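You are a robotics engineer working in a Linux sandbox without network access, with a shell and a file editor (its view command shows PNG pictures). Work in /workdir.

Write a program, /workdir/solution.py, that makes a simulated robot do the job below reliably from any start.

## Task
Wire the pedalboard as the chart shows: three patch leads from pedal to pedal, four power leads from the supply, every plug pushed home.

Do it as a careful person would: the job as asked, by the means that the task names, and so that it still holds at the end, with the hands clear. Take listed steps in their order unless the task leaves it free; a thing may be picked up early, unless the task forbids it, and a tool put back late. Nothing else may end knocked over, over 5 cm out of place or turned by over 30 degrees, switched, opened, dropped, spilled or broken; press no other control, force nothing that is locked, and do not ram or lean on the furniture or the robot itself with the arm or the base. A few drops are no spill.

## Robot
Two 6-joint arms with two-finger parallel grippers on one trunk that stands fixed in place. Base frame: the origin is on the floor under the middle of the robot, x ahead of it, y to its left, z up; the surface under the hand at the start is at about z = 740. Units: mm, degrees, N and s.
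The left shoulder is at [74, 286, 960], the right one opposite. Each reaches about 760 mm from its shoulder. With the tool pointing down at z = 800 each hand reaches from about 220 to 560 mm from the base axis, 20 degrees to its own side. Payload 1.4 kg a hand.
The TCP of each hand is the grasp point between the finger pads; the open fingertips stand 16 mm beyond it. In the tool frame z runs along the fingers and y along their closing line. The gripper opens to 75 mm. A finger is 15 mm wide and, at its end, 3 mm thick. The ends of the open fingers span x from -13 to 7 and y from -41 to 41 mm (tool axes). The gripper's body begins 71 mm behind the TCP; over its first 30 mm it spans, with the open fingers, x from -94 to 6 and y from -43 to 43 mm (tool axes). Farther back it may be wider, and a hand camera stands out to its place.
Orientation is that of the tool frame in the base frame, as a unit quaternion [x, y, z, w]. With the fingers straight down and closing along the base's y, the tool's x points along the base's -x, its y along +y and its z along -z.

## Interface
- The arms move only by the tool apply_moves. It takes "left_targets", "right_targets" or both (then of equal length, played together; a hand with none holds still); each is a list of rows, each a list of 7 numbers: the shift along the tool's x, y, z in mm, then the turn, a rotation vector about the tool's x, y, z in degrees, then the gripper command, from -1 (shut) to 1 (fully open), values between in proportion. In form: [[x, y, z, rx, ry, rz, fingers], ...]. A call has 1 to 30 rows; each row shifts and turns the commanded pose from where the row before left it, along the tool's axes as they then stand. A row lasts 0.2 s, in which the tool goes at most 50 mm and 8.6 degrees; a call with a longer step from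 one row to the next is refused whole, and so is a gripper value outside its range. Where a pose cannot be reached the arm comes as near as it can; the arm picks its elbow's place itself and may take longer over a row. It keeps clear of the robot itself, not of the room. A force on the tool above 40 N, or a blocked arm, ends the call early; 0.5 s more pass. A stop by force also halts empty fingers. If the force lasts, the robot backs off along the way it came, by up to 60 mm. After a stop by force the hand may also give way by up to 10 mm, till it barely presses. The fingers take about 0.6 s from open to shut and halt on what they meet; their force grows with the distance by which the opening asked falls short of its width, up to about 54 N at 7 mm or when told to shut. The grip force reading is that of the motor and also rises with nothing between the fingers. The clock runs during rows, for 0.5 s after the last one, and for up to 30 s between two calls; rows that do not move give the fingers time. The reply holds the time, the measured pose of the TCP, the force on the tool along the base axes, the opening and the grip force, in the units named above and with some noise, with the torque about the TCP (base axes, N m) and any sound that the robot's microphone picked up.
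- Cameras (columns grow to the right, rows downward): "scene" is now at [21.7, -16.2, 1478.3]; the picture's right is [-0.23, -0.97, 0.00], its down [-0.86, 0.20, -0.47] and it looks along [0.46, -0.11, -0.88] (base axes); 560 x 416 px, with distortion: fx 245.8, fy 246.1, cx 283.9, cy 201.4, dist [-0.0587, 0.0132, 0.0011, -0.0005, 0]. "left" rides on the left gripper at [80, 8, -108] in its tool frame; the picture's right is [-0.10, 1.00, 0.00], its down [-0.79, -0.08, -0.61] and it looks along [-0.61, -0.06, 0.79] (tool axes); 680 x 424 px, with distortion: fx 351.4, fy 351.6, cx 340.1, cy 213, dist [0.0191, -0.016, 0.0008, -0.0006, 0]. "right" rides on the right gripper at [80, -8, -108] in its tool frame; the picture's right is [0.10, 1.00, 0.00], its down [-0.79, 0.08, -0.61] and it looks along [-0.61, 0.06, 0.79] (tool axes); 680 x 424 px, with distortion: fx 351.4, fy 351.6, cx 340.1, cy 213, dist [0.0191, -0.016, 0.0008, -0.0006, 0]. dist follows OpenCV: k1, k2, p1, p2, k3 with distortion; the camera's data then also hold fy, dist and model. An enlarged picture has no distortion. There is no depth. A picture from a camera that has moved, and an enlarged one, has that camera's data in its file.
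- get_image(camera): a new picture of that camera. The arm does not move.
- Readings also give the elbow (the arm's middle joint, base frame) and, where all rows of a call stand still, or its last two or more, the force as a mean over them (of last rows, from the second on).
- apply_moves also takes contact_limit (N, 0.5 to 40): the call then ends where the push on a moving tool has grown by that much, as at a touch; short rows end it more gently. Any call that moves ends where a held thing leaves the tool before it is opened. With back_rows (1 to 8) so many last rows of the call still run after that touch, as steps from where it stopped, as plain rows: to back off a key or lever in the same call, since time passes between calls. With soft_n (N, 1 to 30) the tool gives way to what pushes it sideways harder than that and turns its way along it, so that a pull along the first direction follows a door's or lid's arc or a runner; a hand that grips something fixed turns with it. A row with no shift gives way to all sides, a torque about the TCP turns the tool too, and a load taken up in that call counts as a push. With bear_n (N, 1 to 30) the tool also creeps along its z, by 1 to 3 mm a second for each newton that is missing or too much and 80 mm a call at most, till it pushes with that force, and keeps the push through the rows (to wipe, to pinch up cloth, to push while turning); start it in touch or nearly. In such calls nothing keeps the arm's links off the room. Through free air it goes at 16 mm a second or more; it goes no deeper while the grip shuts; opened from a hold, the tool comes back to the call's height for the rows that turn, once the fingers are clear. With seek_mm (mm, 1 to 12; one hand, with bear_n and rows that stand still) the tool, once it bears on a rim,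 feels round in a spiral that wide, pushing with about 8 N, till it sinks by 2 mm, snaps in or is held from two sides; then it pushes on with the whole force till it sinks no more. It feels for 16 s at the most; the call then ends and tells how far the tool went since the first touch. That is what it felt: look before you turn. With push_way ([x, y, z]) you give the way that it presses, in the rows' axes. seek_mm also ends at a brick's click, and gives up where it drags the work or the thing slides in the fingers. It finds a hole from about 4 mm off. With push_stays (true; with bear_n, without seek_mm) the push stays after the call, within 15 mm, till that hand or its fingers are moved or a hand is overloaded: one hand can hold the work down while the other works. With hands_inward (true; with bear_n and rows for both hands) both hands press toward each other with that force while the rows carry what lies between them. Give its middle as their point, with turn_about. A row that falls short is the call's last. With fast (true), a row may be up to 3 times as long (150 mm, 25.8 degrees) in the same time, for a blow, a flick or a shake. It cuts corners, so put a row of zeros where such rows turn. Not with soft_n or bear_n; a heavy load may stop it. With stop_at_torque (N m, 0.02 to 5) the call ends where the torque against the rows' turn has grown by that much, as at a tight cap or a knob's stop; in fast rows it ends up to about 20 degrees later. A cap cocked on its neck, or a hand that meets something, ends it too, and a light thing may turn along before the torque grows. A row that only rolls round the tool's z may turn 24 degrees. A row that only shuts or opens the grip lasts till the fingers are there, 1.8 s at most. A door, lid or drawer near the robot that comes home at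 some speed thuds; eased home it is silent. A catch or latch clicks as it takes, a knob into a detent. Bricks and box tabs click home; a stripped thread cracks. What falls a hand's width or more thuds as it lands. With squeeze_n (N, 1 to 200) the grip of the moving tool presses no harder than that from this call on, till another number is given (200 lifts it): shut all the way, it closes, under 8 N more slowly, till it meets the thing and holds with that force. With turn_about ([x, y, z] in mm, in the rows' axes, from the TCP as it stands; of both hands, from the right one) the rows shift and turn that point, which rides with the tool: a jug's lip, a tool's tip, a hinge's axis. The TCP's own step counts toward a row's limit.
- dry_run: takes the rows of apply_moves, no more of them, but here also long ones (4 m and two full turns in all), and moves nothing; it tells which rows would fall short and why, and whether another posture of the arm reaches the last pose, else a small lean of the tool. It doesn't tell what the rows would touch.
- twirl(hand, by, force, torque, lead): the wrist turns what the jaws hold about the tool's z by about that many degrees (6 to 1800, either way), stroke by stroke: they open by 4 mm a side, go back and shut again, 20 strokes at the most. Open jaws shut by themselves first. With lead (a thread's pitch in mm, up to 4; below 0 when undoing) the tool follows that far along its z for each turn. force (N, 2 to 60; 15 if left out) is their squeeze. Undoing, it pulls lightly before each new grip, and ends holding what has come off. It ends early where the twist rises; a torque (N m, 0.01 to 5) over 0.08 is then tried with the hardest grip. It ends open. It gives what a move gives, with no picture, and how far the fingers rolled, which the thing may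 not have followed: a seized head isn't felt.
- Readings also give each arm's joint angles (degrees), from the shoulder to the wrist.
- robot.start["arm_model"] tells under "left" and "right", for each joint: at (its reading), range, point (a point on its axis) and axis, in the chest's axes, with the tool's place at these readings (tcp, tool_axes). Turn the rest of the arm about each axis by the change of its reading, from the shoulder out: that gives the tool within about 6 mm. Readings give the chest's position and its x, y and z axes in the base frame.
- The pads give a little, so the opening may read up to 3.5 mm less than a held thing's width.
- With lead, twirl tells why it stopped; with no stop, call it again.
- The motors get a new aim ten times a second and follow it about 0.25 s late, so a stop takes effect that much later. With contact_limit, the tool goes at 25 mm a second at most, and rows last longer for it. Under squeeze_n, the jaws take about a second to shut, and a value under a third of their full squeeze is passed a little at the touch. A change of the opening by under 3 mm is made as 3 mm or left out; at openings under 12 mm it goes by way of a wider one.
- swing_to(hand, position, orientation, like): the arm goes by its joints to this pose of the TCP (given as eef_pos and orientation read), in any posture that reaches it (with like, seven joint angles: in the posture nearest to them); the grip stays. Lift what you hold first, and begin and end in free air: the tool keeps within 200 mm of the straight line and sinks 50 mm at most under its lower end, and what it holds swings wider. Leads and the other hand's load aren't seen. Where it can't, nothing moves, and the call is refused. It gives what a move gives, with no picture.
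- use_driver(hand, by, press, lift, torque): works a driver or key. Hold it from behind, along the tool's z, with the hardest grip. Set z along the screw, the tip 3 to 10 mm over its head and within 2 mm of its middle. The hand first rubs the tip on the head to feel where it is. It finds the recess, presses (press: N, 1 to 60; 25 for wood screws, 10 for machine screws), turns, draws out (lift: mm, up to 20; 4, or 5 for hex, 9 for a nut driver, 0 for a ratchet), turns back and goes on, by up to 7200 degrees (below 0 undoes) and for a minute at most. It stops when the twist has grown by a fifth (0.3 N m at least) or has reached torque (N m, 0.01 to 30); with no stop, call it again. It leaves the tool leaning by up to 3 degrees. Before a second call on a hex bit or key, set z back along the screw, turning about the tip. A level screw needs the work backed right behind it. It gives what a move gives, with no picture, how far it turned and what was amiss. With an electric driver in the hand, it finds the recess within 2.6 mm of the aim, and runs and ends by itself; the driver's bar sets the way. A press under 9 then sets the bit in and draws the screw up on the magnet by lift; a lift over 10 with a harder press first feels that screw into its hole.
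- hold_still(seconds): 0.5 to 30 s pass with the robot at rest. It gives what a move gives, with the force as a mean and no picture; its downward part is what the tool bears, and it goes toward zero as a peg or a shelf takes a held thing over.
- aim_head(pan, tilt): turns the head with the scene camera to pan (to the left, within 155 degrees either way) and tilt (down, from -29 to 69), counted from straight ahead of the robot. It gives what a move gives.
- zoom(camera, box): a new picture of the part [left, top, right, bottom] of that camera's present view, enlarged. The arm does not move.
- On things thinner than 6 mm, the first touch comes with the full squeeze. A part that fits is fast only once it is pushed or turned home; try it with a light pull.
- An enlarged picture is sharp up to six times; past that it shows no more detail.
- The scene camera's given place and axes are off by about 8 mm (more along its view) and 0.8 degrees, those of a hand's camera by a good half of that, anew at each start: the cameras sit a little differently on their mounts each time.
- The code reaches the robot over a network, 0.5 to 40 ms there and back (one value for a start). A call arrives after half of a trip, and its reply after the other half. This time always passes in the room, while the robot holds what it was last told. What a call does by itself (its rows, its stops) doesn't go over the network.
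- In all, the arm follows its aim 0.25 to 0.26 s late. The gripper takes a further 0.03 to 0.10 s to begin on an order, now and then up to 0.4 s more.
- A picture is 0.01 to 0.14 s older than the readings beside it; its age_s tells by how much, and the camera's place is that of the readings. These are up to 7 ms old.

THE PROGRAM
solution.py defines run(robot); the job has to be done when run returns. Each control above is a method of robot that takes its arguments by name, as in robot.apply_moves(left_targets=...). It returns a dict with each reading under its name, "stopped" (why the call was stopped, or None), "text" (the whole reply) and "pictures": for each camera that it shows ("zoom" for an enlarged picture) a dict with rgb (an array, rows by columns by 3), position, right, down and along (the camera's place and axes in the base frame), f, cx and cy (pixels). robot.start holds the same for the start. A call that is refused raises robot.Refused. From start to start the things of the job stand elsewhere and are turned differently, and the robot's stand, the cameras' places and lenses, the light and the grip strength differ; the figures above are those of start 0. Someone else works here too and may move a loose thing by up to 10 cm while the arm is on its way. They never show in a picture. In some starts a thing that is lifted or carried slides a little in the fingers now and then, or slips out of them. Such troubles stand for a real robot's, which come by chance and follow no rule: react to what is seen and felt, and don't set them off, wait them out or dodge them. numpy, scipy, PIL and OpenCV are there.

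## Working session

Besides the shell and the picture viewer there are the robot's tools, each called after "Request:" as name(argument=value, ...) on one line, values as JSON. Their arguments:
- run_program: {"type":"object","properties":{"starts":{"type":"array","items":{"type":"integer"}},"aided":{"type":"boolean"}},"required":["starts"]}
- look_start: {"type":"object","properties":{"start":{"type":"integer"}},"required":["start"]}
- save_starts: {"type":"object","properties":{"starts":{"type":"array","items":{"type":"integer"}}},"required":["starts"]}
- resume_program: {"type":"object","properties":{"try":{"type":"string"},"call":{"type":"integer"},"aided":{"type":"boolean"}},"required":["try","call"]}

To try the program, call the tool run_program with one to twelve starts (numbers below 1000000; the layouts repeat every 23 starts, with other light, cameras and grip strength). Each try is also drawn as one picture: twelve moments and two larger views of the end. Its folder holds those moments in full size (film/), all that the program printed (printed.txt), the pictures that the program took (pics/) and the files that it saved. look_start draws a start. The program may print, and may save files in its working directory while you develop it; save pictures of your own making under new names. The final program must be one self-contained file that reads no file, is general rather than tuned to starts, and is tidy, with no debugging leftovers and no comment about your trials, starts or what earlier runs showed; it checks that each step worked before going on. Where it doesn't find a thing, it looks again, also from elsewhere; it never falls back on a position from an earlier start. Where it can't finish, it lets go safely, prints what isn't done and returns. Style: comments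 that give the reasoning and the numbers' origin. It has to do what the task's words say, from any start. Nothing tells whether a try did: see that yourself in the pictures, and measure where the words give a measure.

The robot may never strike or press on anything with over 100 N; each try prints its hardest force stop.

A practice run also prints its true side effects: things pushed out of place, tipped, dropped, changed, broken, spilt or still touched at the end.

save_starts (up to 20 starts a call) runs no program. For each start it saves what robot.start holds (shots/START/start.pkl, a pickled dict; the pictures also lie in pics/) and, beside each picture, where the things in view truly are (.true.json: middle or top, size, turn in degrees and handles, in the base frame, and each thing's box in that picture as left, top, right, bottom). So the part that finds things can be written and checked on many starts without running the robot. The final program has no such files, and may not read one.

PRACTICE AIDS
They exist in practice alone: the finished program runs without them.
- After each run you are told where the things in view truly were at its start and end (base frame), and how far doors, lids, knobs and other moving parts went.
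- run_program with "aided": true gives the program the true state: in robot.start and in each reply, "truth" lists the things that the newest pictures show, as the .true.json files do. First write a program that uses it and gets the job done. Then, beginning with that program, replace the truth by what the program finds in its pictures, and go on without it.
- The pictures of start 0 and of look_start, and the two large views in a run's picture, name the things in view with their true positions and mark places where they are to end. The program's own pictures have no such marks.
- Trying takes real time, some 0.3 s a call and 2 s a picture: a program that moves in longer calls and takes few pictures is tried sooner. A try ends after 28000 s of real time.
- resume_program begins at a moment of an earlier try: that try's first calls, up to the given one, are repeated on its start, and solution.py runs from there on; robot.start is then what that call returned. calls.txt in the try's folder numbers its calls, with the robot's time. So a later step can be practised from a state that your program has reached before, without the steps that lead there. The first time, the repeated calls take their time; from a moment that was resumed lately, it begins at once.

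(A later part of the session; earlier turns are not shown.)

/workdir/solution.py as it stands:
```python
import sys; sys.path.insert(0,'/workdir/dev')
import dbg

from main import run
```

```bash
        rest = rotv(R0.T @ about(EZ, -turn) @ R1)
        n = int(max(norm(p1 - p0) / step, (abs(turn) + norm(rest) / RAD) / 6)) + 1
        t = np.arange(1, n + 1)[:, None] / n
        qs, margins = self.solve(p0 + t * (p1 - p0), about(EZ, turn * t[:, 0]) @ R0 @ rotm(rest * t), q0 + t * (q1 - q0))
        return list(qs) if margins.min() >= 0 else self.arc(q0, q1, step)

    def turn(self, q0, q1):
        """About how far, and which way round, the hand turns between two postures."""
        return self.side * ((q1 - q0)[..., 5] - (q1 - q0)[..., 0])

    def route(self, *poses, swing=False):
        qs = self.arc(self.aim, self.solve(*poses[0])[0]) if swing else self.line(self.aim, *poses[0])
        for pose in poses[1:]:
            qs += self.line(qs[-1], *pose)
        return qs + qs[-1:]

    def go(self, *poses, swing=False):
        """Through these poses in free air; with `swing`, by the joints to the first."""
        self.send(self.route(*poses, swing=swing))
        if np.abs(self.aim - self.q).max() > 5:       # friction and a trailing lead explain 1 or 2
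            dbg.log('  short', self.aim - self.q, self.reply['text'][:300])  #DBG
            self.regain()
            raise Miss(f'the {self.name} arm did not get where it was sent')

    def nudge(self, goal):
        """The aim that brings each joint to rest at `goal` in spite of its friction."""
        return goal + self.FRICTION * np.tanh((goal - self.q - self.play) / .12) + self.DROOP

    def settle(self, p, R, within, tries=4):
        """Brings the tool exactly to a pose close by. Gives what is left of the way."""
        goal = self.solve(p, R, self.q)[0]
        for _ in range(tries):
            if norm(p - self.pose()[0]) < within and np.abs(goal - self.q).max() < 1:
                break
            aim = self.nudge(goal)
            self.send(self.arc(self.aim, aim, 10) + [aim])
        return p - self.pose()[0]

    def grip(self, width):
        self.width = width
        self.send([self.aim] * 3)

E
cat > dev/p3.py <<'E'

# ---------------------------------------------------------------------------------------------
# Choosing what to do next. Costs are rough marks for risk: 0 is a plain case, 10 a poor one.

NEVER = 1000.
CARRY = 45.         # the TCP's height while it carries: the plug passes 25 mm over those in their sockets
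HOVER = 45.         # from this high over a grasp the hand camera sees the whole plug past the fingers
STAGE = -72.        # the TCP's x where a plug comes down before its socket
# Ways to take a plug: turned against it (the closing fingers set it straight), and leaning away
# from the board. Each is (skew, lean).
STYLES = np.array([(skew, 0) for skew in (0, -8, 8, -16, 16)] + [(0, 15), (0, 25)], float)

Grasp = namedtuple('Grasp', 'arm skew lean lift')        # skew is near 180 to take a plug backwards
Step = namedtuple('Step', 'cost lead plug grasp socket way')    # to a socket by a way, or laid down at its end


def opening_for(kind, skew):
    """5.5 mm to spare on each side, and more where the pads stand slantwise."""
    return kind.width + 11 + 15 * np.abs(np.sin(skew * RAD))


def grip_pose(kind, middle, heading, skew=0., lean=0., lift=0.):
    """The tool's pose that takes a plug. The pads' middle is 6.5 mm ahead of the TCP and the
    fingers' lowest corner 16.4 mm under it; that corner goes down to 0.8 mm over the plug's underside."""
    turned = heading + skew
    roll = lean * np.sign(np.sin(turned * RAD)) * -1
    pads = middle + towards(heading) * (kind.body / 2 - kind.grip)
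    height = 17.2 - kind.width / 2 + lift
    dip = (opening_for(kind, skew) / 2 - 2) * np.sin(lean * RAD)      # a leaning hand's lower finger
    over = apply(about(EZ, turned) @ about(EX, roll), np.multiply.outer(height, EZ) - 6.5 * EX)
    return pads + over + np.multiply.outer(dip, EZ), posture(turned, roll=roll)


def hand_outline(opening):
    """Points on the outside of the fingers, the gripper's body and the camera, in the tool's frame.
    A finger is a blade that grows forward (-x) and thicker from its tip."""
    points = [corners(np.linspace(front, 5.5, 2 + int((5.5 - front) / 12)), (-opening / 2 - thick, opening / 2 + thick), (z,))
              for z, front, thick in ((16, -6, 3), (8, -13, 5), (0, -20, 6.5), (-10, -30, 8), (-20, -41, 12),
                                      (-30, -51, 16), (-42, -70, 21), (-52, -75, 25))]
    points += [corners((-75, -35, 6), (-43, 0, 43), (-60, -85)), corners((65, 95), (-24, 24), (-103, -130))]
    return np.concatenate(points)


class Planner:
    """Weighs the possible steps on the table as one look shows it."""

    def __init__(self, arms, plan, leads, seated, misses):
        self.arms, self.plan, self.leads, self.seated, self.misses = arms, plan, leads, seated, misses
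        self.cables = ramp(np.max(list(plan.masks.values()), 0), .45, .8)
        self.bodies = cv2.morphologyEx(self.cables, cv2.MORPH_OPEN, cv2.getStructuringElement(cv2.MORPH_ELLIPSE, (8, 8)))
        for lead in leads:        # bare metal has the table's grey, so the pins are drawn in
            kind = KIND[lead.colour]
            for plug in lead.plugs:
                pin = plug.middle + np.outer([kind.body / 2 + 4, kind.body / 2 + kind.pin - 2], towards(plug.heading))
                cv2.line(self.bodies, *(tuple(map(int, end)) for end in (pin[:, :2] - plan.low)[:, ::-1]), .6, 5)
        self.reach = {(arm, socket): self.socket_cost(arm, socket, KIND[line.colour])
                      for arm in arms for line in CHART for socket in line[1:] if socket not in seated}

    @staticmethod
    def socket_cost(arm, socket, kind):
        """A nearly straight elbow can't push well, and a push needs room in the wrist's range."""
        poses = [(STAGE, SOCKETS[socket], CARRY), (-kind.grip - 6.5 - kind.pin, SOCKETS[socket], 11),
                 (-kind.grip, SOCKETS[socket], 11)]
        q, margin = arm.solve(np.array(poses), posture(0.))
        return NEVER if margin.min() < 3 else 8 * ramp(q[2, 2], 50, 10) + 2 * ramp(margin.min(), 12, 3)

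    def hits_board(self, p, R, opening, seated):
        """Whether the hand comes within 3 mm of the plate, pedals, knobs or plugs in their sockets."""
        x, y, z = np.moveaxis(p[..., None, :] + hand_outline(opening) @ back(R), -1, 0)
        hit = ((x > -11) & (np.abs(y) < 318) & (z < -15)) | ((np.abs(y) < 296) & (((x > -3) & (z < 25)) | ((x > 24) & (z < 43))))
        for socket in seated:
            kind = POWER if 'supply' in socket or '9V' in socket else PATCH
            hit |= (x > -kind.body - kind.relief - 8) & (np.abs(y - SOCKETS[socket]) < 11) & (z < 10)
        return hit.any(-1)

    def clutter(self, kind, middle, heading):
        """How much of where the two fingers come down is taken by cables, and by plugs."""
        spots = corners(np.linspace(-11, 11, 8) + kind.body / 2 - kind.grip, np.linspace(2.5, 9.5, 4) + kind.width / 2, (0,))
        X = middle[..., None, None, :] + np.array([spots, spots * [1, -1, 1]]) @ back(about(EZ, heading))[..., None, :, :]
        return [self.plan.read(image, X).mean(-1).max(-1) for image in (self.cables, self.bodies)]

    def grasp_costs(self, arm, kind, middle, heading, backwards=False, seated=None):
        """For plugs that lie so, the cost of each of the STYLES, and the arm's posture in it."""
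        middle = middle * [1, 1, 0] + (TABLE + kind.width / 2) * EZ
        skew, lean = STYLES[:, 0] + 180 * backwards, STYLES[:, 1]
        p, R = grip_pose(kind, middle[:, None], heading[:, None], skew, lean)
        q, margin = arm.solve(p, R)
        margin = np.minimum(margin, arm.solve(p + (CARRY - p[..., 2:]) * EZ, R, q)[1])
        blocked = (margin < 1.5) | self.hits_board(p, R, kind.width + 12, self.seated if seated is None else seated)
        cables, bodies = self.clutter(kind, middle, heading)
        cost = (6 * cables + 25 * bodies)[:, None] + .12 * np.abs(STYLES).sum(1) + ramp(margin, 10, 0) + ramp(q[..., 2], 30, 5)
        return np.where(blocked, NEVER, cost), q

    def grasps(self, lead, plug, backwards=False):
        """Each arm's best way to take this plug, as (cost, grasp, posture)."""
        kind, found = KIND[lead.colour], []
        cables = self.clutter(kind, plug.middle, plug.heading)[0]
        for arm in self.arms:
            (cost,), (q,) = self.grasp_costs(arm, kind, plug.middle[None], np.array([plug.heading]), backwards)
            i = cost.argmin()
            # Something lies over a plug that shows badly; and what has failed may fail again.
            extra = 15 * max(.95 - plug.score, 0) + sum(4 if who is arm else 2 for who, where in self.misses
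                                                        if norm(where - plug.middle) < 12)
            # A patch plug is tall enough to be taken above a cable beside it.
            lift = 2.5 if kind is PATCH and cables > .08 else 0.
            if cost[i] < NEVER:
                found.append((cost[i] + extra, Grasp(arm, STYLES[i, 0] + 180 * backwards, STYLES[i, 1], lift), q[i]))
        return found

    def finishing_costs(self, colour, first, second, middle, heading):
        """The cost of bringing a lead's last plug, lying so, to `second`. It has to turn in from the
        side of that socket, or the cable would cross itself in a tight loop."""
        costs = np.full(len(middle), NEVER)
        for arm in self.arms:
            if self.reach[arm, second] < NEVER:
                cost = self.grasp_costs(arm, KIND[colour], middle, heading, seated=[*self.seated, first])[0]
                costs = np.minimum(costs, cost.min(1) + self.reach[arm, second])
        return costs + np.where(np.sign(SOCKETS[second] - SOCKETS[first]) * wrap(heading) < -20, NEVER, 0)

    @staticmethod
    def trailing(colour, plug, ways, socket):
        """Where the other plug comes to lie when the hand takes these ways to the socket: it is
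        drawn along as by a string, and at the end the cable's stiffness swings it out."""
        kind, length = KIND[colour], CABLE[colour]
        place = np.tile(root(kind, plug) * [1, 1, 0], (len(ways), 1))
        heading = np.full(len(ways), plug.heading)
        anchor = np.array([-kind.body - kind.relief, SOCKETS[socket], 0])
        hands = [(hand * [1, 1, 0] - 10 * EX, 70) for i in range(ways.shape[1] - 1) for hand in np.linspace(ways[:, i], ways[:, i + 1], 20)]
        hands += [(hand, 36) for hand in np.linspace(hands[-1][0], anchor, 10)]
        for hand, height in hands:
            drawn = np.maximum(norm(place - hand) - .97 * np.sqrt(length ** 2 - height ** 2), 0)
            way = bearing(place - hand)
            place = place - towards(way) * drawn[:, None]
            heading = heading + wrap(way - heading) * (1 - np.exp(-drawn / 25))
        stiff = ramp(length, 300, 150)
        off = wrap(bearing(place - anchor) - 180)
        held = np.clip(off, -80 + 35 * stiff, 80 - 35 * stiff)
        place = anchor + towards(180 + held) * norm(place - anchor)[:, None]
        slack = ramp(norm(place - anchor) / length, .85, .55)
        heading = heading + held - off
        return place + towards(heading) * (kind.body / 2 + kind.relief - 2), heading, slack

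    def starts(self, lead):
        """Steps that put a first plug of this loose lead in, weighed with the second to follow."""
        kind, steps = KIND[lead.colour], []
        ends = [pair for line in CHART if line.colour == lead.colour and not set(line) & set(self.seated)
                for pair in (line[1:], line[:0:-1])]
        for plug in lead.plugs:
            other = next((p for p in lead.plugs if p is not plug), None)
            for cost, grasp, q in self.grasps(lead, plug):
                for first, second in ends:
                    if self.reach[grasp.arm, first] == NEVER:
                        continue
                    y, s = SOCKETS[first], np.sign(SOCKETS[second] - SOCKETS[first])
                    start, end = np.array([min(plug.middle[0], STAGE), plug.middle[1], CARRY]), np.array([STAGE, y, CARRY])
                    # Straight there; or along the board, so that the rest trails towards the second
                    # socket; or first away from the board, which draws the rest into the open.
                    ways = np.array([[start, (2 * start + end) / 3, (start + 2 * end) / 3, end]]
                                    + [[start, end + s * ahead * EY, end - s * beyond * EY, end]
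                                       for ahead, beyond in ((0, 70), (110, 0), (110, 60), (190, 70))]
                                    + [[start, end - s * beyond * EY - 110 * EX, end - s * beyond * EY, end] for beyond in (0, 90)])
                    headings = wrap(plug.heading + grasp.skew) * np.array([1, .7, .4, 0])
                    total = cost + self.reach[grasp.arm, first] + norm(np.diff(ways, axis=1)).sum(1) / 150
                    total += np.where(grasp.arm.solve(ways, posture(headings))[1].min(1) < 1, NEVER, 0)
                    if other is None:
                        total += 10
                    else:
                        middle, heading, slack = self.trailing(lead.colour, other, ways, first)
                        # It may lie 15 degrees off the forecast; at the worst it has to be laid anew.
                        then = [self.finishing_costs(lead.colour, first, second, middle, heading + off) for off in (-15, 15)]
                        total += np.minimum(then, 8).mean(0) + 3 * slack
                    i = total.argmin()
                    steps.append(Step(total[i], lead, plug, grasp, first, list(zip(ways[i], headings))))
                    if other is not None: dbg.forecast[id(steps[-1].way)] = i, middle[i], heading[i]  #DBG
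        return steps

    def finishes(self, lead):
        """Steps that put the last plug of this lead in."""
        second = partner(lead.socket)
        s = np.sign(SOCKETS[second] - SOCKETS[lead.socket])
        return [Step(cost + self.reach[grasp.arm, second], lead, plug, grasp, second,
                     [(np.array([STAGE, SOCKETS[second], CARRY]), 0.)])
                for plug in lead.plugs if s * plug.heading > -20 for cost, grasp, _ in self.grasps(lead, plug)]

    def shifts(self, lead, plug, seated=None):
        """Steps that only lay this plug where it can be taken better."""
        kind = KIND[lead.colour]
        if lead.socket:       # on the curve that the cable takes by itself towards the second socket
            second = partner(lead.socket)
            s = np.sign(SOCKETS[second] - SOCKETS[lead.socket])
            off, share, bend = corners(np.arange(20, 71, 10), (.75, .85, .93), (10, 25, 40)).T
            heading = s * (180 - off - bend)
            middle = ((-kind.body - kind.relief) * EX + SOCKETS[lead.socket] * EY
                      + towards(s * (180 - off)) * (share * CABLE[lead.colour])[:, None] + towards(heading) * (kind.body / 2 + kind.relief))
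            then = self.finishing_costs(lead.colour, lead.socket, second, middle, heading)
            # The stiff cable of a short lead pushes a plug back that is laid far to the side.
            then += 4 * ramp(CABLE[lead.colour], 300, 150) * (ramp(off + bend, 60, 100) + ramp(share, .9, .7))
            turn = heading % 360 - plug.heading % 360
        else:
            x, dy, turn = corners(np.arange(-200, -60, 25), np.arange(-90, 91, 30), (-40, 0, 40)).T
            middle, heading = np.c_[x, np.clip(plug.middle[1] + dy, -300, 300), 0 * x], plug.heading + turn
            then = np.min([self.grasp_costs(arm, kind, middle, heading, seated=seated)[0].min(1) for arm in self.arms], 0)
            then += np.abs(turn) / 40
        middle[:, 2] = TABLE + kind.width / 2
        cables, bodies = (self.plan.read(cv2.blur(image, (21, 21)), middle) for image in (self.cables, self.bodies))
        then += 10 * cables + 20 * bodies + norm((middle - plug.middle)[:, :2]) / 150 + 20 * self.plan.read(self.plan.off_table, middle)
        steps = []
        for cost, grasp, q0 in self.grasps(lead, plug) + self.grasps(lead, plug, backwards=True):
            p, R = grip_pose(kind, middle, heading, grasp.skew, grasp.lean * np.sign(np.sin(plug.heading * RAD) * np.sin(heading * RAD)))
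            q, margin = grasp.arm.solve(p, R)
            margin = np.minimum(margin, grasp.arm.solve(p + (CARRY - p[:, 2:]) * EZ, R, q)[1])
            blocked = (margin < 2) | (np.abs(grasp.arm.turn(q0, q) - turn) > 90) | self.hits_board(p, R, kind.width + 12, self.seated)
            total = cost + 5 + then + np.where(blocked, NEVER, 0)
            i = total.argmin()
            steps.append(Step(total[i], lead, plug, grasp, None, [(p[i], heading_of(R[i]))]))
        return steps

    def steps(self):
        """All steps that may come next, the best first."""
        patches = [socket for line in CHART if KIND[line.colour] is PATCH for socket in line[1:]]
        due = PATCH if set(patches) - set(self.seated) else POWER
        begun = [lead for lead in self.leads if lead.socket]
        loose = [lead for lead in self.leads if not lead.socket]
        steps = []
        if not self.seated:       # a power plug close under the patch sockets must come out first
            for lead in loose:
                for plug in lead.plugs if KIND[lead.colour] is POWER else ():
                    cost = min(self.grasp_costs(arm, POWER, plug.middle[None], np.array([plug.heading + turn]), seated=patches)[0].min()
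                               for arm in self.arms for turn in (0, 180))
                    if cost == NEVER:
                        steps += [step._replace(cost=step.cost - 50) for step in self.shifts(lead, plug, patches)]
        for lead in begun:
            steps += self.finishes(lead)
            if min([step.cost for step in steps], default=NEVER) > 5:
                steps += [step for plug in lead.plugs for step in self.shifts(lead, plug)]
        if min([step.cost for step in steps], default=NEVER) > 15:
            # Two leads half in at once would be in each other's way, so that costs more.
            steps += [step._replace(cost=step.cost + 10 * len(begun)) for lead in loose if KIND[lead.colour] is due
                      for step in self.starts(lead)]
        if min([step.cost for step in steps], default=NEVER) > 15:
            steps += [step._replace(cost=step.cost + 10) for lead in loose for plug in lead.plugs for step in self.shifts(lead, plug)]
        return sorted((step for step in steps if step.cost < NEVER / 2), key=lambda step: step.cost)


def partner(socket):
    line, = (line for line in CHART if socket in line)
    return line.left if socket == line.right else line.right

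E
cat > dev/p4.py <<'E'

# ---------------------------------------------------------------------------------------------
# Doing it.

class Board:
    """The board's frame: where it stood in the base frame when first seen, and how it has slid since."""

    def __init__(self):
        self.origin, self.axes = np.zeros(3), np.eye(3)
        self.shift, self.turn = np.zeros(3), np.eye(3)

    def from_base(self, p, R):
        return ((p - self.origin) @ self.axes - self.shift) @ self.turn, self.turn.T @ self.axes.T @ R


Hold = namedtuple('Hold', 'kind middle axes')       # a held plug, in the tool's frame


def body_corners(kind, middle, axes, spare):
    l, w = kind.body / 2 + spare, kind.width / 2 + spare / 2
    return middle + corners((-l, l), (-w, w), (-w, w)) @ axes.T


class Job:
    def __init__(self, robot):
        self.robot, self.board = robot, Board()
        self.arms = [Arm(robot, self.board, name) for name in ('left', 'right')]
        self.seated = {}      # socket: whether its plug is known to be home
        self.misses = []      # (arm, place) of the plugs with which a step failed
        self.head = None      # the scene camera's whole view, in the board's frame

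    # Getting to know the board and the arms.

    def park(self, arm):
        """Beside the shoulder, out of the scene camera's view of the table."""
        arm.go(self.board.from_base(np.array([170., 480 * arm.side, 1000]), posture(30. * arm.side)), swing=True)

    def scene(self, X):
        return View(self.robot.zoom(camera='scene', box=self.head.box(X))).at(self.head.p, self.head.R)

    def locate_board(self):
        for pan, tilt in ((0, 62), (0, 55), (15, 60), (-15, 60)):
            self.robot.aim_head(pan=pan, tilt=tilt)
            given = View(self.robot.get_image(camera='scene'))
            origin, axes, share = find_board(given)
            self.head = given.at((given.p - origin) @ axes, axes.T @ given.R)
            seen, marks, _ = resect(self.scene(corners((-10, 130), (-300, 300), (TABLE, 30))), 8, 1, (32, 10, 3))
            dbg.log('board', share, marks)  #DBG
            if marks >= 12:
                self.head = given.at(seen.p, seen.R)
                axes = given.R @ seen.R.T
                self.board.origin = np.r_[(given.p - axes @ seen.p)[:2], SOCKET_HEIGHT]
                self.board.axes = about(EZ, bearing(axes[:, 0]))
                return
        raise Miss('the pedalboard was not found')

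    def calibrate(self, arm):
        """Looks at the board with the wrist turned different ways, which tells the errors apart."""
        pictures, good = [], 0
        for x, y, z, heading, tilt in ((-40, 140, 150, 0, 10), (-120, 200, 70, -55, 25), (-50, 120, 50, 0, 25),
                                       (-130, 60, 70, 55, 25), (-150, 140, 60, 0, 35), (-90, 220, 110, -25, 20),
                                       (-90, 40, 110, 25, 20), (-100, 140, 80, 0, 30)):
            pose = np.array([x, y * arm.side, z], float), posture(heading * arm.side, tilt)
            if arm.solve(*pose)[1] < 8:
                continue
            arm.go(pose, swing=True)
            good += arm.look()[1] is not None
            pictures.append(arm.wide)
            if good >= 4 and arm.learn_fingertips(pictures):
                break
        self.park(arm)
        if good < 2:
            raise Miss(f'the {arm.name} hand camera did not see the board')

    def follow_board(self, shift, turn):
        turn = about(EZ, turn)
        self.board.shift, self.board.turn = self.board.shift + self.board.turn @ shift, self.board.turn @ turn
        self.head = self.head.at((self.head.p - shift) @ turn, turn.T @ self.head.R)

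    def survey(self):
        """The table as it is now: its plan, and the leads that still have a loose end."""
        for _ in range(3):
            views = [self.scene(corners((-310, 16), ys, (TABLE, TOP))) for ys in ((-420, 12), (-12, 420))]
            slid = board_shift(views, 8)
            dbg.log('slid', slid)  #DBG
            if slid and norm(slid[0]) + 4 * abs(slid[1]) < 1:       # 1 degree is 4 mm at the outer sockets
                break
            if slid is None:      # it has been moved far: back to the paint
                given = View(self.robot.get_image(camera='scene'))
                origin, axes, _ = find_board(given)
                origin, axes = (origin - given.p) @ given.R @ self.head.R.T + self.head.p, self.head.R @ given.R.T @ axes
                slid = origin * [1, 1, 0], bearing(axes[:, 0])
            self.follow_board(*slid)
        plan = Plan([view.at(self.head.p, self.head.R) for view in views], np.array([-320, -430]), np.array([20, 430]))
        leads = []
        for colour, kind in KIND.items():
            lines = [line for line in CHART if line.colour == colour and not set(line[1:]) <= set(self.seated)]
            if not lines:
                continue
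            in_sockets = [self.head.drop(np.array([-kind.body / 2, SOCKETS[socket], 0]), plan.HEIGHT) for socket in self.seated]
            plugs = [plug for plug in plan.plugs(colour) if all(norm(plug.middle - place) > 12 for place in in_sockets)]
            found = []
            for socket in (socket for line in lines for socket in line[1:] if socket in self.seated):
                start = self.head.drop(np.array([2 - kind.body - kind.relief, SOCKETS[socket], 0]), plan.HEIGHT)
                steps = plan.follow(colour, start, 180., CABLE[colour] + 45)
                found += [(*plan.join(steps, colour, plug), socket, [plug]) for plug in plugs]
            for i, plug in enumerate(plugs[:-1]):
                steps = plan.follow(colour, root(kind, plug), plug.heading + 180, CABLE[colour] + 45)
                found += [(*plan.join(steps, colour, other), None, [plug, other]) for other in plugs[i + 1:]]
            # A lead with one end hidden is still a lead, but only for want of a whole one.
            found += [(40 + 30 * (1.2 - plug.score), np.zeros((0, 3)), None, [plug]) for plug in plugs if plug.score > .9]
            taken, loose = [], sum(not set(line) & set(self.seated) for line in lines)
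            for cost, course, socket, ends in sorted(found, key=lambda lead: lead[0]):
                if cost < 50 and (socket or loose) and not any(end is other for end in [*ends, socket] if end for other in taken):
                    leads.append(Lead(colour, ends, socket, course))
                    dbg.log(' lead', colour, socket, round(cost), [(p.middle[:2].round(), round(p.heading), round(p.score, 2)) for p in ends])  #DBG
                    taken += [*ends, socket]
                    loose -= socket is None
        dbg.survey(self, plan, leads, views)  #DBG
        return plan, leads

    # Taking a plug and laying it down.

    def measure(self, arm, kind, middle, axes, spread, turn):
        """The edge fit of a plug that lies or sits near this pose; also the camera's view."""
        p, R = arm.pose()
        view = arm.in_room(arm.zoom((body_corners(kind, middle, axes, 7) - p) @ R))
        return *fit_plug(view, kind, middle, axes, spread, turn), view

    def take(self, colour, plug, grasp):
        arm, kind = grasp.arm, KIND[colour]
        lying = TABLE + kind.width / 2
        p, R = grip_pose(kind, np.r_[plug.middle[:2], lying], plug.heading, *grasp[1:])
        arm.width = opening_for(kind, grasp.skew)
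        arm.go((np.r_[p[:2], 70], R), (p + HOVER * EZ, R), swing=True)
        view = arm.look()[0]
        plan = Plan([view], plug.middle - 60, plug.middle + 60)
        near = [other for other in plan.plugs(colour)
                if norm(other.middle - plug.middle) < 15 and abs(wrap(other.heading - plug.heading)) < 25]
        dbg.hover(plan, plug, near)  #DBG
        if not near:
            raise Miss(f'the {colour} plug is no longer there')
        middle, axes, strength, view = self.measure(arm, kind, view.drop(near[0].middle, lying), about(EZ, plug.heading), (2.5, 1.5, 5), (12, 5, 5))
        dbg.log('  hover', (middle - plug.middle) @ about(EZ, plug.heading), 'z', middle[2] - lying, rotv(about(EZ, -plug.heading) @ axes) / RAD, strength)  #DBG
        if middle[2] < lying + 2:     # it lies on the table, which tells its distance better than its size does
            middle = view.drop(middle, lying)
        return self.close_on(arm, kind, middle, axes, grasp)

    def close_on(self, arm, kind, middle, axes, grasp):
        heading = bearing(axes[:, 0])
        p, R = grip_pose(kind, middle, heading, *grasp[1:])
        q, margin = arm.solve(p, R, arm.q)
        if margin < 1:        # the last joint is at its limit: stay a little more askew
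            R = about(EZ, -arm.side * np.sign(q[5]) * (1 - max(margin, -8))) @ R
        arm.send(arm.line(arm.aim, p + 22 * EZ, R))
        arm.settle(p + 15 * EZ, R, 1.5, 2)
        left = arm.settle(p, R, 1.2, 2)
        dbg.log('  down', left @ about(EZ, heading), arm.reply[arm.name + '_force'])  #DBG
        if left[2] < -4.5:
            raise Miss('a finger came down on something')
        arm.grip(0)
        dbg.log('  grip', arm.opening, (arm.pose()[0] - p) @ about(EZ, heading))  #DBG
        if not kind.width - 2.5 < arm.opening < kind.width + 1:       # the pads give about 1 mm
            raise Miss(f'the fingers closed at {arm.opening:.1f} mm, not on the plug alone')
        p, R = arm.pose()
        along = axes[:, 0] @ R * [1, 0, 1]
        along /= norm(along)
        across = EY * -np.sign(along[0])
        return Hold(kind, (middle - p) @ R * [1, 0, 1], np.array([along, across, np.cross(along, across)]).T)

    def check_hold(self, arm, hold):
        """Measures the plug between the fingers; their flat pads leave it free only in their plane."""
        if arm.opening < hold.kind.width - 2.5:
            raise Miss('the plug has slipped out')
        view = arm.in_tool(arm.zoom(body_corners(*hold, 7)))
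        middle, axes, strength = fit_plug(view, *hold, (2, .7, 2), (1.5, 4, .7))
        dbg.log('  hold', (middle - hold.middle) @ hold.axes, rotv(hold.axes.T @ axes) / RAD, strength, 'at', middle @ posture(0.).T, arm.opening)  #DBG
        return Hold(hold.kind, middle, axes)

    def let_go(self, arm, kind):
        arm.grip(kind.width + 9)
        p, R = arm.pose()
        arm.go((p + 20 * EZ, R), (np.r_[p[:2], CARRY + 10], R))

    def lay(self, arm, kind, p, heading):
        """Sets the held plug down with the TCP at p."""
        R = about(EZ, heading - heading_of(arm.pose()[1])) @ arm.pose()[1]
        arm.go((np.r_[p[:2], CARRY - 25], R), (p + 10 * EZ, R))
        arm.settle(p + EZ, R, 2, 1)
        self.let_go(arm, kind)

    # Putting a plug in.

    @staticmethod
    def aligned(hold):
        """The pin's tip in the tool's frame, and the tool's axes that point the pin into the board."""
        along = posture(0.) @ hold.axes[:, 0]
        return hold.middle + hold.axes[:, 0] * (hold.kind.body / 2 + hold.kind.pin), rotm(np.cross(along, EX)) @ posture(0.)

    def insert(self, arm, hold, socket):
        mouth = SOCKETS[socket] * EY
        tip, R = self.aligned(hold)
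        arm.go((mouth + (-12, 0, 22) - R @ tip, R), (mouth - 7 * EX - R @ tip, R))
        # The socket's mouth guides a pin from 2 mm off. The height is the least sure, so after a
        # miss that is tried first.
        for i, (dy, dz) in enumerate(((0, 0), (0, 0), (0, -1.6), (0, 1.6), (1.6, 0), (-1.6, 0), (0, -3.2), (0, 3.2))):
            if i in (0, 1, 4):
                view, seen = arm.look()
                hold = self.check_hold(arm, hold)
                tip, R = self.aligned(hold)
                target = mouth if seen is None else view.p + view.R @ seen.R.T @ (mouth - seen.p)
                dbg.log('  target', target - mouth, 'tilt', rotv(R @ posture(0.).T) / RAD)  #DBG
            left = arm.settle(target + (-3, dy, dz) - R @ tip, R, .7, 6)
            dbg.log('  pre', i, left)  #DBG
            if self.push(arm, hold, target + (0, dy, dz), socket):
                return
            arm.settle(target + (-6, dy, dz) - R @ tip, R, 2, 2)
        raise Miss(f'the pin did not find {socket}')

    def push(self, arm, hold, mouth, socket):
        """Pushes the plug in, harder and harder, until it snaps home. False if it misses the hole.

        The wrist is so soft that a plain push would tip the plug by 15 degrees and jam it. So each
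        joint is aimed beyond its place by just what the wanted force needs, and the hand stays
        straight. The force also bears down by half, for the board slides at a level push of 19 N."""
        kind, (tip, R) = hold.kind, self.aligned(hold)

        def aim(depth, force):
            goal = arm.solve(mouth + depth * EX - R @ tip, R, arm.q)[0]
            points, axes = arm.model(goal)[2:]
            torques = np.cross(axes, mouth + 5 * EX - points) @ (force * np.array([1, 0, -.5])) / 1000
            return goal + torques * (1 / arm.STIFFNESS + arm.FLEX)

        def reached():
            p, Q = arm.pose(pushing=True)
            dbg.push(force, p + Q @ tip - mouth, rotv(Q @ R.T) / RAD, arm)  #DBG
            return (p + Q @ tip - mouth)[0]

        force, snapped = 0, False
        depth = reached()
        if depth < 0:
            arm.send([arm.nudge(aim(3, 0))] * 2)
            depth = reached()
        force = 1
        for _ in range(50):
            arm.send([aim(depth + 4, force)] * 2)
            before, depth = depth, reached()
            if depth > 3:
                self.seated[socket] = False
            if snapped or depth > kind.pin + 3 or force >= 33 or (force >= 6 and depth < 3):
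                break
            snapped = 'snap' in arm.reply['text']
            if depth < before + 1 and not snapped:
                force += 1 if force < 4 else 2
        # Ease off before anything else: the arm is wound up like a spring.
        arm.send([aim(depth, f) for f in np.linspace(force, 0, int(force / 4) + 2)[1:]] + [aim(depth, 0)])
        force = 0  #DBG
        dbg.log('  pushed', socket, snapped, depth, reached())  #DBG
        if socket in self.seated:
            self.seated[socket] = snapped
        return socket in self.seated

    def gap(self, arm, kind, socket):
        """How far the plug in this socket stands off the face, and how well it shows."""
        home = np.array([-kind.body / 2, SOCKETS[socket], 0])
        middle, axes, strength, view = self.measure(arm, kind, home - EX, np.eye(3), (2.5, .7, 2.5), (10, 2, 1.5))
        dbg.log('  seat', socket, middle - home, view.drop(middle, 0) - home, rotv(axes) / RAD, strength)  #DBG
        return (home - view.drop(middle, 0))[0], strength

    def perform(self, step):
        arm, colour = step.grasp.arm, step.lead.colour
        hold = self.take(colour, step.plug, step.grasp)
        p, R = arm.pose()
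        if step.socket is None:
            arm.go((np.r_[p[:2], CARRY - 25], R))
            self.lay(arm, hold.kind, *step.way[0])
            return
        arm.go((p + 25 * EZ, R))
        hold = self.check_hold(arm, hold)
        arm.go((np.r_[p[:2], CARRY], R), *((place, posture(heading)) for place, heading in step.way))
        self.insert(arm, hold, step.socket)
        self.let_go(arm, hold.kind)
        arm.look()
        self.gap(arm, hold.kind, step.socket)
        print(f'{colour} plug in {step.socket}')

    def recover(self, arm):
        """After a miss: lays down what the hand holds, and lifts it clear."""
        p, R = arm.pose()
        if arm.width == 0 and arm.opening > 3 and p[2] > TABLE + 28:
            arm.go((np.r_[min(p[0], STAGE), p[1:]], R), (np.r_[min(p[0], STAGE), p[1], max(p[2], 20)], R))
            self.lay(arm, PATCH, np.array([min(p[0], -140), p[1], TABLE + 18]), heading_of(R))
        else:
            self.let_go(arm, PATCH)

    def wire(self):
        for arm in self.arms:
            self.park(arm)
        self.locate_board()
        for arm in self.arms:
            self.calibrate(arm)
        self.work()

    def work(self):
        for _ in range(30):
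            dbg.checkpoint(self)  #DBG
            if len(self.seated) == 2 * len(CHART):
                return
            plan, leads = self.survey()
            steps = Planner(self.arms, plan, leads, self.seated, self.misses).steps()
            if not steps:
                raise Miss('no loose plug can be taken')
            step = steps[0]
            dbg.step(self, steps)  #DBG
            try:
                self.perform(step)
            except Miss as why:
                print(f'{step.lead.colour} plug: {why}')
                self.misses.append((step.grasp.arm, step.plug.middle))
                self.recover(step.grasp.arm)
            self.park(step.grasp.arm)


def run(robot):
    job = Job(robot)
    job = dbg.begin(job)  #DBG
    try:
        job.wire()
    except Miss as why:
        print(f'Stopped: {why}')
    open_sockets = [socket for line in CHART for socket in line[1:] if not job.seated.get(socket)]
    print('Not done: ' + ', '.join(open_sockets) if open_sockets else 'All seven leads are in.')
    dbg.end(job)  #DBG
E
cat > dev/dbg.py <<'E'
"""Recording for development only."""
import pickle, time, copy, os, sys, numpy as np, cv2
np.set_printoptions(precision=1,suppress=True,linewidth=220,legacy='1.25')
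ON=False; forecast={}; N=[0]; T0=time.time(); F=None; CALLS=[0]; NOW=[0]; RESUME=None; STOP=99; ROUND=[0]
def fmt(a):
    if isinstance(a,(float,np.floating)): return '%.2f'%a
    if isinstance(a,(list,tuple)): return '('+' '.join(map(fmt,a))+')'
    if isinstance(a,np.ndarray): return '['+' '.join('%.1f'%x for x in a.ravel())+']'
    return str(a)
def log(*a):
    s=' '.join(map(fmt,a))
    if F: F.write(s+'\n'); F.flush()
    elif not ON: print(s)
def pack(v):
    v=copy.copy(v); v.rgb=cv2.imencode('.png',v.rgb)[1]; return v
def unpack(v):
    v=copy.copy(v); v.rgb=cv2.imdecode(v.rgb,1); return v
def save(tag,x):
    if not ON: return
    N[0]+=1; pickle.dump(x,open('d%03d_%s.pkl'%(N[0],tag),'wb')); log('   <d%03d>'%N[0])
class Rec:
    def __init__(s,r): s.r=r; s.start=r.start; s.Refused=r.Refused
    def __getattr__(s,n):
        def f(**k):
            CALLS[0]+=1; r=getattr(s.r,n)(**k); NOW[0]=r.get('t',NOW[0]); return r
        return f
def attach(job,robot):
    job.robot=robot
    for a in job.arms: a.robot=robot
def begin(job):
    global ON,F
    ON=True; F=open('log.txt','w'); robot=Rec(job.robot)
    if RESUME:
        job,CALLS[0]=pickle.load(open(RESUME,'rb')); job.wire=job.work
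    attach(job,robot); return job
def end(job): log('END calls',CALLS[0],'t',NOW[0],'real',time.time()-T0,'cpu',time.process_time()); print('calls',CALLS[0],'real',round(time.time()-T0))
def checkpoint(job):
    if not ON: return
    ROUND[0]+=1
    r=job.robot; attach(job,None); w=job.__dict__.pop('wire',None)
    for a in job.arms: a.reply={k:v for k,v in a.reply.items() if k!='pictures'}
    pickle.dump((job,CALLS[0]),open('ck%03d.pkl'%CALLS[0],'wb')); attach(job,r)
    log('== round',ROUND[0],'call',CALLS[0],'t',NOW[0],'real',time.time()-T0)
    if ROUND[0]>STOP: raise sys.modules[type(job).__module__].Miss('debug stop')
def reply(r):
    x=[l for l in r['text'].split('\n') if l and not l.startswith(('left','right','t:','chest','head'))]
    if x: log('  !',x)
def fit(view,*a): save('fit',(pack(view),*a)) if ON else None
def hover(plan,plug,near):
    log('  near',[((p.middle-plug.middle)[:2],p.heading-plug.heading,p.score) for p in near]); save('hover',(plan.rgb,plan.low,plug,near))
def push(force,tip,rot,arm): log('    F',force,tip,rot,np.array(arm.reply[arm.name+'_force']))
def survey(job,plan,leads,views):
    if not ON: return
    save('survey',([pack(v) for v in views],dict(job.seated),leads))
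    im=plan.rgb[...,::-1].copy()
    for l in leads:
        for p in l.course[::2]:
            i,j=np.round(p[:2]-plan.low).astype(int)
            if 0<=i<im.shape[0] and 0<=j<im.shape[1]: im[i,j]=(0,255,0)
        for p in l.plugs:
            a=(p.middle[:2]-plan.low)[::-1]; d=np.array([np.sin(np.radians(p.heading)),np.cos(np.radians(p.heading))])
            cv2.line(im,tuple(map(int,a)),tuple(map(int,a+d*22)),(255,0,255),1)
    cv2.imwrite('plan%02d.png'%ROUND[0],im[::-1,::-1])
def step(job,steps):
    for s in steps[:3]:
        log(' step' if s is steps[0] else '    or',s.cost,s.lead.colour,s.plug.middle[:2],s.plug.heading,s.grasp.arm.name,s.grasp[1:],s.socket,s.way[-1] if s.socket is None else forecast.get(id(s.way),''))
    forecast.clear()
E
python3 - <<'E'
s=open('/workdir/dev/p1.py').read()
s=s.replace("""        self.ridges =""","""        hue = ground[..., 0] - ground[..., 2]
        self.off_table = cv2.blur(np.float32((dark_ground < -.1) | (np.abs(hue - np.median(hue)) > .25)), (41, 41))
        self.ridges =""")
open('/workdir/dev/p1.py','w').write(s)
E
cat > dev/build.sh <<'E'
#!/bin/bash
# build.sh [python lines for the dev wrapper]  |  build.sh final
cd /workdir; cat dev/p1.py dev/p2.py dev/p3.py dev/p4.py > dev/main.py
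if [ "$1" = final ]; then grep -v '#DBG$' dev/main.py > solution.py
else printf "import sys; sys.path.insert(0,'/workdir/dev')\nimport dbg\n$1\nfrom main import run\n" > solution.py; fi
E
chmod +x dev/build.sh; dev/build.sh
cat > dev/off.py <<'E'
import sys,os; os.environ['OMP_NUM_THREADS']=os.environ['OPENBLAS_NUM_THREADS']='1'
sys.path.insert(0,'/workdir/dev')
import pickle,glob,time,numpy as np,cv2,dbg,main
from main import *
from mont import mont
class Fake:
    Refused=Exception
    def __init__(s,n): s.start=pickle.load(open(f'/workdir/shots/{n}/start.pkl','rb'))
def oldview(v):
    w=View.__new__(View); w.rgb,w.size,w.f,w.centre,w.dist,w.p,w.R=v.rgb,v.size,v.f,v.c,v.dist,v.p,v.R; return w
def oldjob(n):
    b,wide,vs,_=pickle.load(open(glob.glob(f'/workdir/runs/02[01]_start{n}/scene.pkl')[0],'rb'))
    job=Job(Fake(n)); job.board.origin,job.board.axes=b; job.head=oldview(wide); it=iter([oldview(v) for v in vs]*3)
    job.scene=lambda X:next(it)
    return job
E
cat > dev/t6.py <<'E'
from off import *
main.board_shift=lambda v,r:(np.zeros(3),0.)
for n in map(int,sys.argv[1:]):
    job=oldjob(n); t=time.time(); plan,leads=job.survey(); t1=time.time()
    P=Planner(job.arms,plan,leads,job.seated,job.misses); st=P.steps(); print('##',n,round(t1-t,1),round(time.time()-t1,1))
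    dbg.step(job,st)
E
python3 dev/t6.py 0 2
```

```text
slid ([0.0 0.0 0.0] 0.00)
 lead orange None 1 (([-179.0 299.0] 74 1.18) ([-222.0 119.0] -101 1.16))
 lead orange None 1 (([-216.0 -222.0] -97 1.17) ([-192.0 -38.0] 82 1.16))
 lead blue None 6 (([-221.0 310.0] 87 1.18) ([-234.0 -29.0] -92 1.19))
 lead white None 2 (([-57.0 29.0] -96 1.17) ([-32.0 246.0] 83 1.16))
 lead white None 2 (([-73.0 -74.0] 85 1.17) ([-86.0 -293.0] -93 1.12))
 lead black None 3 (([-124.0 -111.0] -90 1.02) ([-112.0 194.0] 86 1.01))
 lead black None 5 (([-168.0 58.0] -99 1.00) ([-121.0 361.0] 77 0.95))
## 0 1.8 1.1
 step 3.90 orange [-179.1 299.1] 74.50 left (0.00 0.00 0.00) DRIVE OUT (6 [-191.1 204.2 0.0] -134.32)
    or 4.87 orange [-222.4 118.8] -101.17 left (0.00 0.00 2.50) PHASE IN (0 [-178.7 240.3 0.0] 133.52)
    or 5.97 orange [-192.5 -37.6] 81.89 right (0.00 0.00 0.00) DRIVE OUT (5 [-169.0 121.4 0.0] -135.82)
slid ([0.0 0.0 0.0] 0.00)
 lead orange None 1 (([-143.0 -85.0] 77 1.18) ([-176.0 -269.0] -100 1.17))
 lead orange None 2 (([-137.0 97.0] -72 1.17) ([-195.0 273.0] 108 1.16))
 lead blue None 4 (([-140.0 -281.0] -83 1.19) ([-181.0 57.0] 97 1.19))
 lead white None 2 (([-29.0 86.0] -89 1.19) ([-31.0 305.0] 89 1.18))
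 lead white None 3 (([-71.0 -15.0] 91 1.19) ([-64.0 -234.0] -90 1.15))
 lead black None 7 (([-33.0 -305.0] -88 1.08) ([-37.0 -2.0] 101 0.92))
 lead black None 7 (([-32.0 -98.0] -79 1.01) ([-74.0 203.0] 92 0.88))
## 2 2.2 0.9
 step -43.59 black [-32.2 -98.4] -79.50 left (8.00 0.00 0.00) None ([-102.7 -88.7 -23.8] -71.50)
    or -43.35 black [-32.2 -98.4] -79.50 right (8.00 0.00 0.00) None ([-102.7 -118.7 -23.8] -71.50)
    or -42.51 white [-28.7 86.3] -88.94 left (0.00 15.00 0.00) None ([-103.3 96.2 -22.0] -88.94)
```

```bash
cd /workdir; ls; ls dev; wc -l dev/p?.py dev/dbg.py; cat dev/build.sh; cat dev/dbg.py
```

```text
dev
pics
runs
shots
solution.py
start0
__pycache__
arm.py
ba1.pkl
ba1.py
build.sh
cal1.pkl
cal1.py
cal2.pkl
cal2.py
cal3.py
cal4.py
dbg.py
edge.py
find.py
frame.pkl
kin.py
lab.py
lib.py
m1.png
m2.png
main.py
mont.py
off.py
ortho.py
p1.py
p2.py
p3.py
p4.py
rec.py
sc.py
t1.py
t2.py
t3.py
t4.py
t5.py
t6.py
trk.py
  515 dev/p1.py
  264 dev/p2.py
  248 dev/p3.py
  333 dev/p4.py
   67 dev/dbg.py
 1427 total
#!/bin/bash
# build.sh [python lines for the dev wrapper]  |  build.sh final
cd /workdir; cat dev/p1.py dev/p2.py dev/p3.py dev/p4.py > dev/main.py
if [ "$1" = final ]; then grep -v '#DBG$' dev/main.py > solution.py
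else printf "import sys; sys.path.insert(0,'/workdir/dev')\nimport dbg\n$1\nfrom main import run\n" > solution.py; fi
"""Recording for development only."""
import pickle, time, copy, os, sys, numpy as np, cv2
np.set_printoptions(precision=1,suppress=True,linewidth=220,legacy='1.25')
ON=False; forecast={}; N=[0]; T0=time.time(); F=None; CALLS=[0]; NOW=[0]; RESUME=None; STOP=99; ROUND=[0]
def fmt(a):
    if isinstance(a,(float,np.floating)): return '%.2f'%a
    if isinstance(a,(list,tuple)): return '('+' '.join(map(fmt,a))+')'
    if isinstance(a,np.ndarray): return '['+' '.join('%.1f'%x for x in a.ravel())+']'
    return str(a)
def log(*a):
    s=' '.join(map(fmt,a))
    if F: F.write(s+'\n'); F.flush()
    elif not ON: print(s)
def pack(v):
    v=copy.copy(v); v.rgb=cv2.imencode('.png',v.rgb)[1]; return v
def unpack(v):
    v=copy.copy(v); v.rgb=cv2.imdecode(v.rgb,1); return v
def save(tag,x):
    if not ON: return
    N[0]+=1; pickle.dump(x,open('d%03d_%s.pkl'%(N[0],tag),'wb')); log('   <d%03d>'%N[0])
class Rec:
    def __init__(s,r): s.r=r; s.start=r.start; s.Refused=r.Refused
    def __getattr__(s,n):
        def f(**k):
            CALLS[0]+=1; r=getattr(s.r,n)(**k); NOW[0]=r.get('t',NOW[0]); return r
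        return f
def attach(job,robot):
    job.robot=robot
    for a in job.arms: a.robot=robot
def begin(job):
    global ON,F
    ON=True; F=open('log.txt','w'); robot=Rec(job.robot)
    if RESUME:
        job,CALLS[0]=pickle.load(open(RESUME,'rb')); job.wire=job.work
    attach(job,robot); return job
def end(job): log('END calls',CALLS[0],'t',NOW[0],'real',time.time()-T0,'cpu',time.process_time()); print('calls',CALLS[0],'real',round(time.time()-T0))
def checkpoint(job):
    if not ON: return
    ROUND[0]+=1
    r=job.robot; attach(job,None); w=job.__dict__.pop('wire',None)
    for a in job.arms: a.reply={k:v for k,v in a.reply.items() if k!='pictures'}
    pickle.dump((job,CALLS[0]),open('ck%03d.pkl'%CALLS[0],'wb')); attach(job,r)
    log('== round',ROUND[0],'call',CALLS[0],'t',NOW[0],'real',time.time()-T0)
    if ROUND[0]>STOP: raise sys.modules[type(job).__module__].Miss('debug stop')
def reply(r):
    x=[l for l in r['text'].split('\n') if l and not l.startswith(('left','right','t:','chest','head'))]
    if x: log('  !',x)
def fit(view,*a): save('fit',(pack(view),*a)) if ON else None
def hover(plan,plug,near):
    log('  near',[((p.middle-plug.middle)[:2],p.heading-plug.heading,p.score) for p in near]); save('hover',(plan.rgb,plan.low,plug,near))
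def push(force,tip,rot,arm): log('    F',force,tip,rot,np.array(arm.reply[arm.name+'_force']))
def survey(job,plan,leads,views):
    if not ON: return
    save('survey',([pack(v) for v in views],dict(job.seated),leads))
    im=plan.rgb[...,::-1].copy()
    for l in leads:
        for p in l.course[::2]:
            i,j=np.round(p[:2]-plan.low).astype(int)
            if 0<=i<im.shape[0] and 0<=j<im.shape[1]: im[i,j]=(0,255,0)
        for p in l.plugs:
            a=(p.middle[:2]-plan.low)[::-1]; d=np.array([np.sin(np.radians(p.heading)),np.cos(np.radians(p.heading))])
            cv2.line(im,tuple(map(int,a)),tuple(map(int,a+d*22)),(255,0,255),1)
    cv2.imwrite('plan%02d.png'%ROUND[0],im[::-1,::-1])
def step(job,steps):
    for s in steps[:3]:
        log(' step' if s is steps[0] else '    or',s.cost,s.lead.colour,s.plug.middle[:2],s.plug.heading,s.grasp.arm.name,s.grasp[1:],s.socket,s.way[-1] if s.socket is None else forecast.get(id(s.way),''))
    forecast.clear()
```

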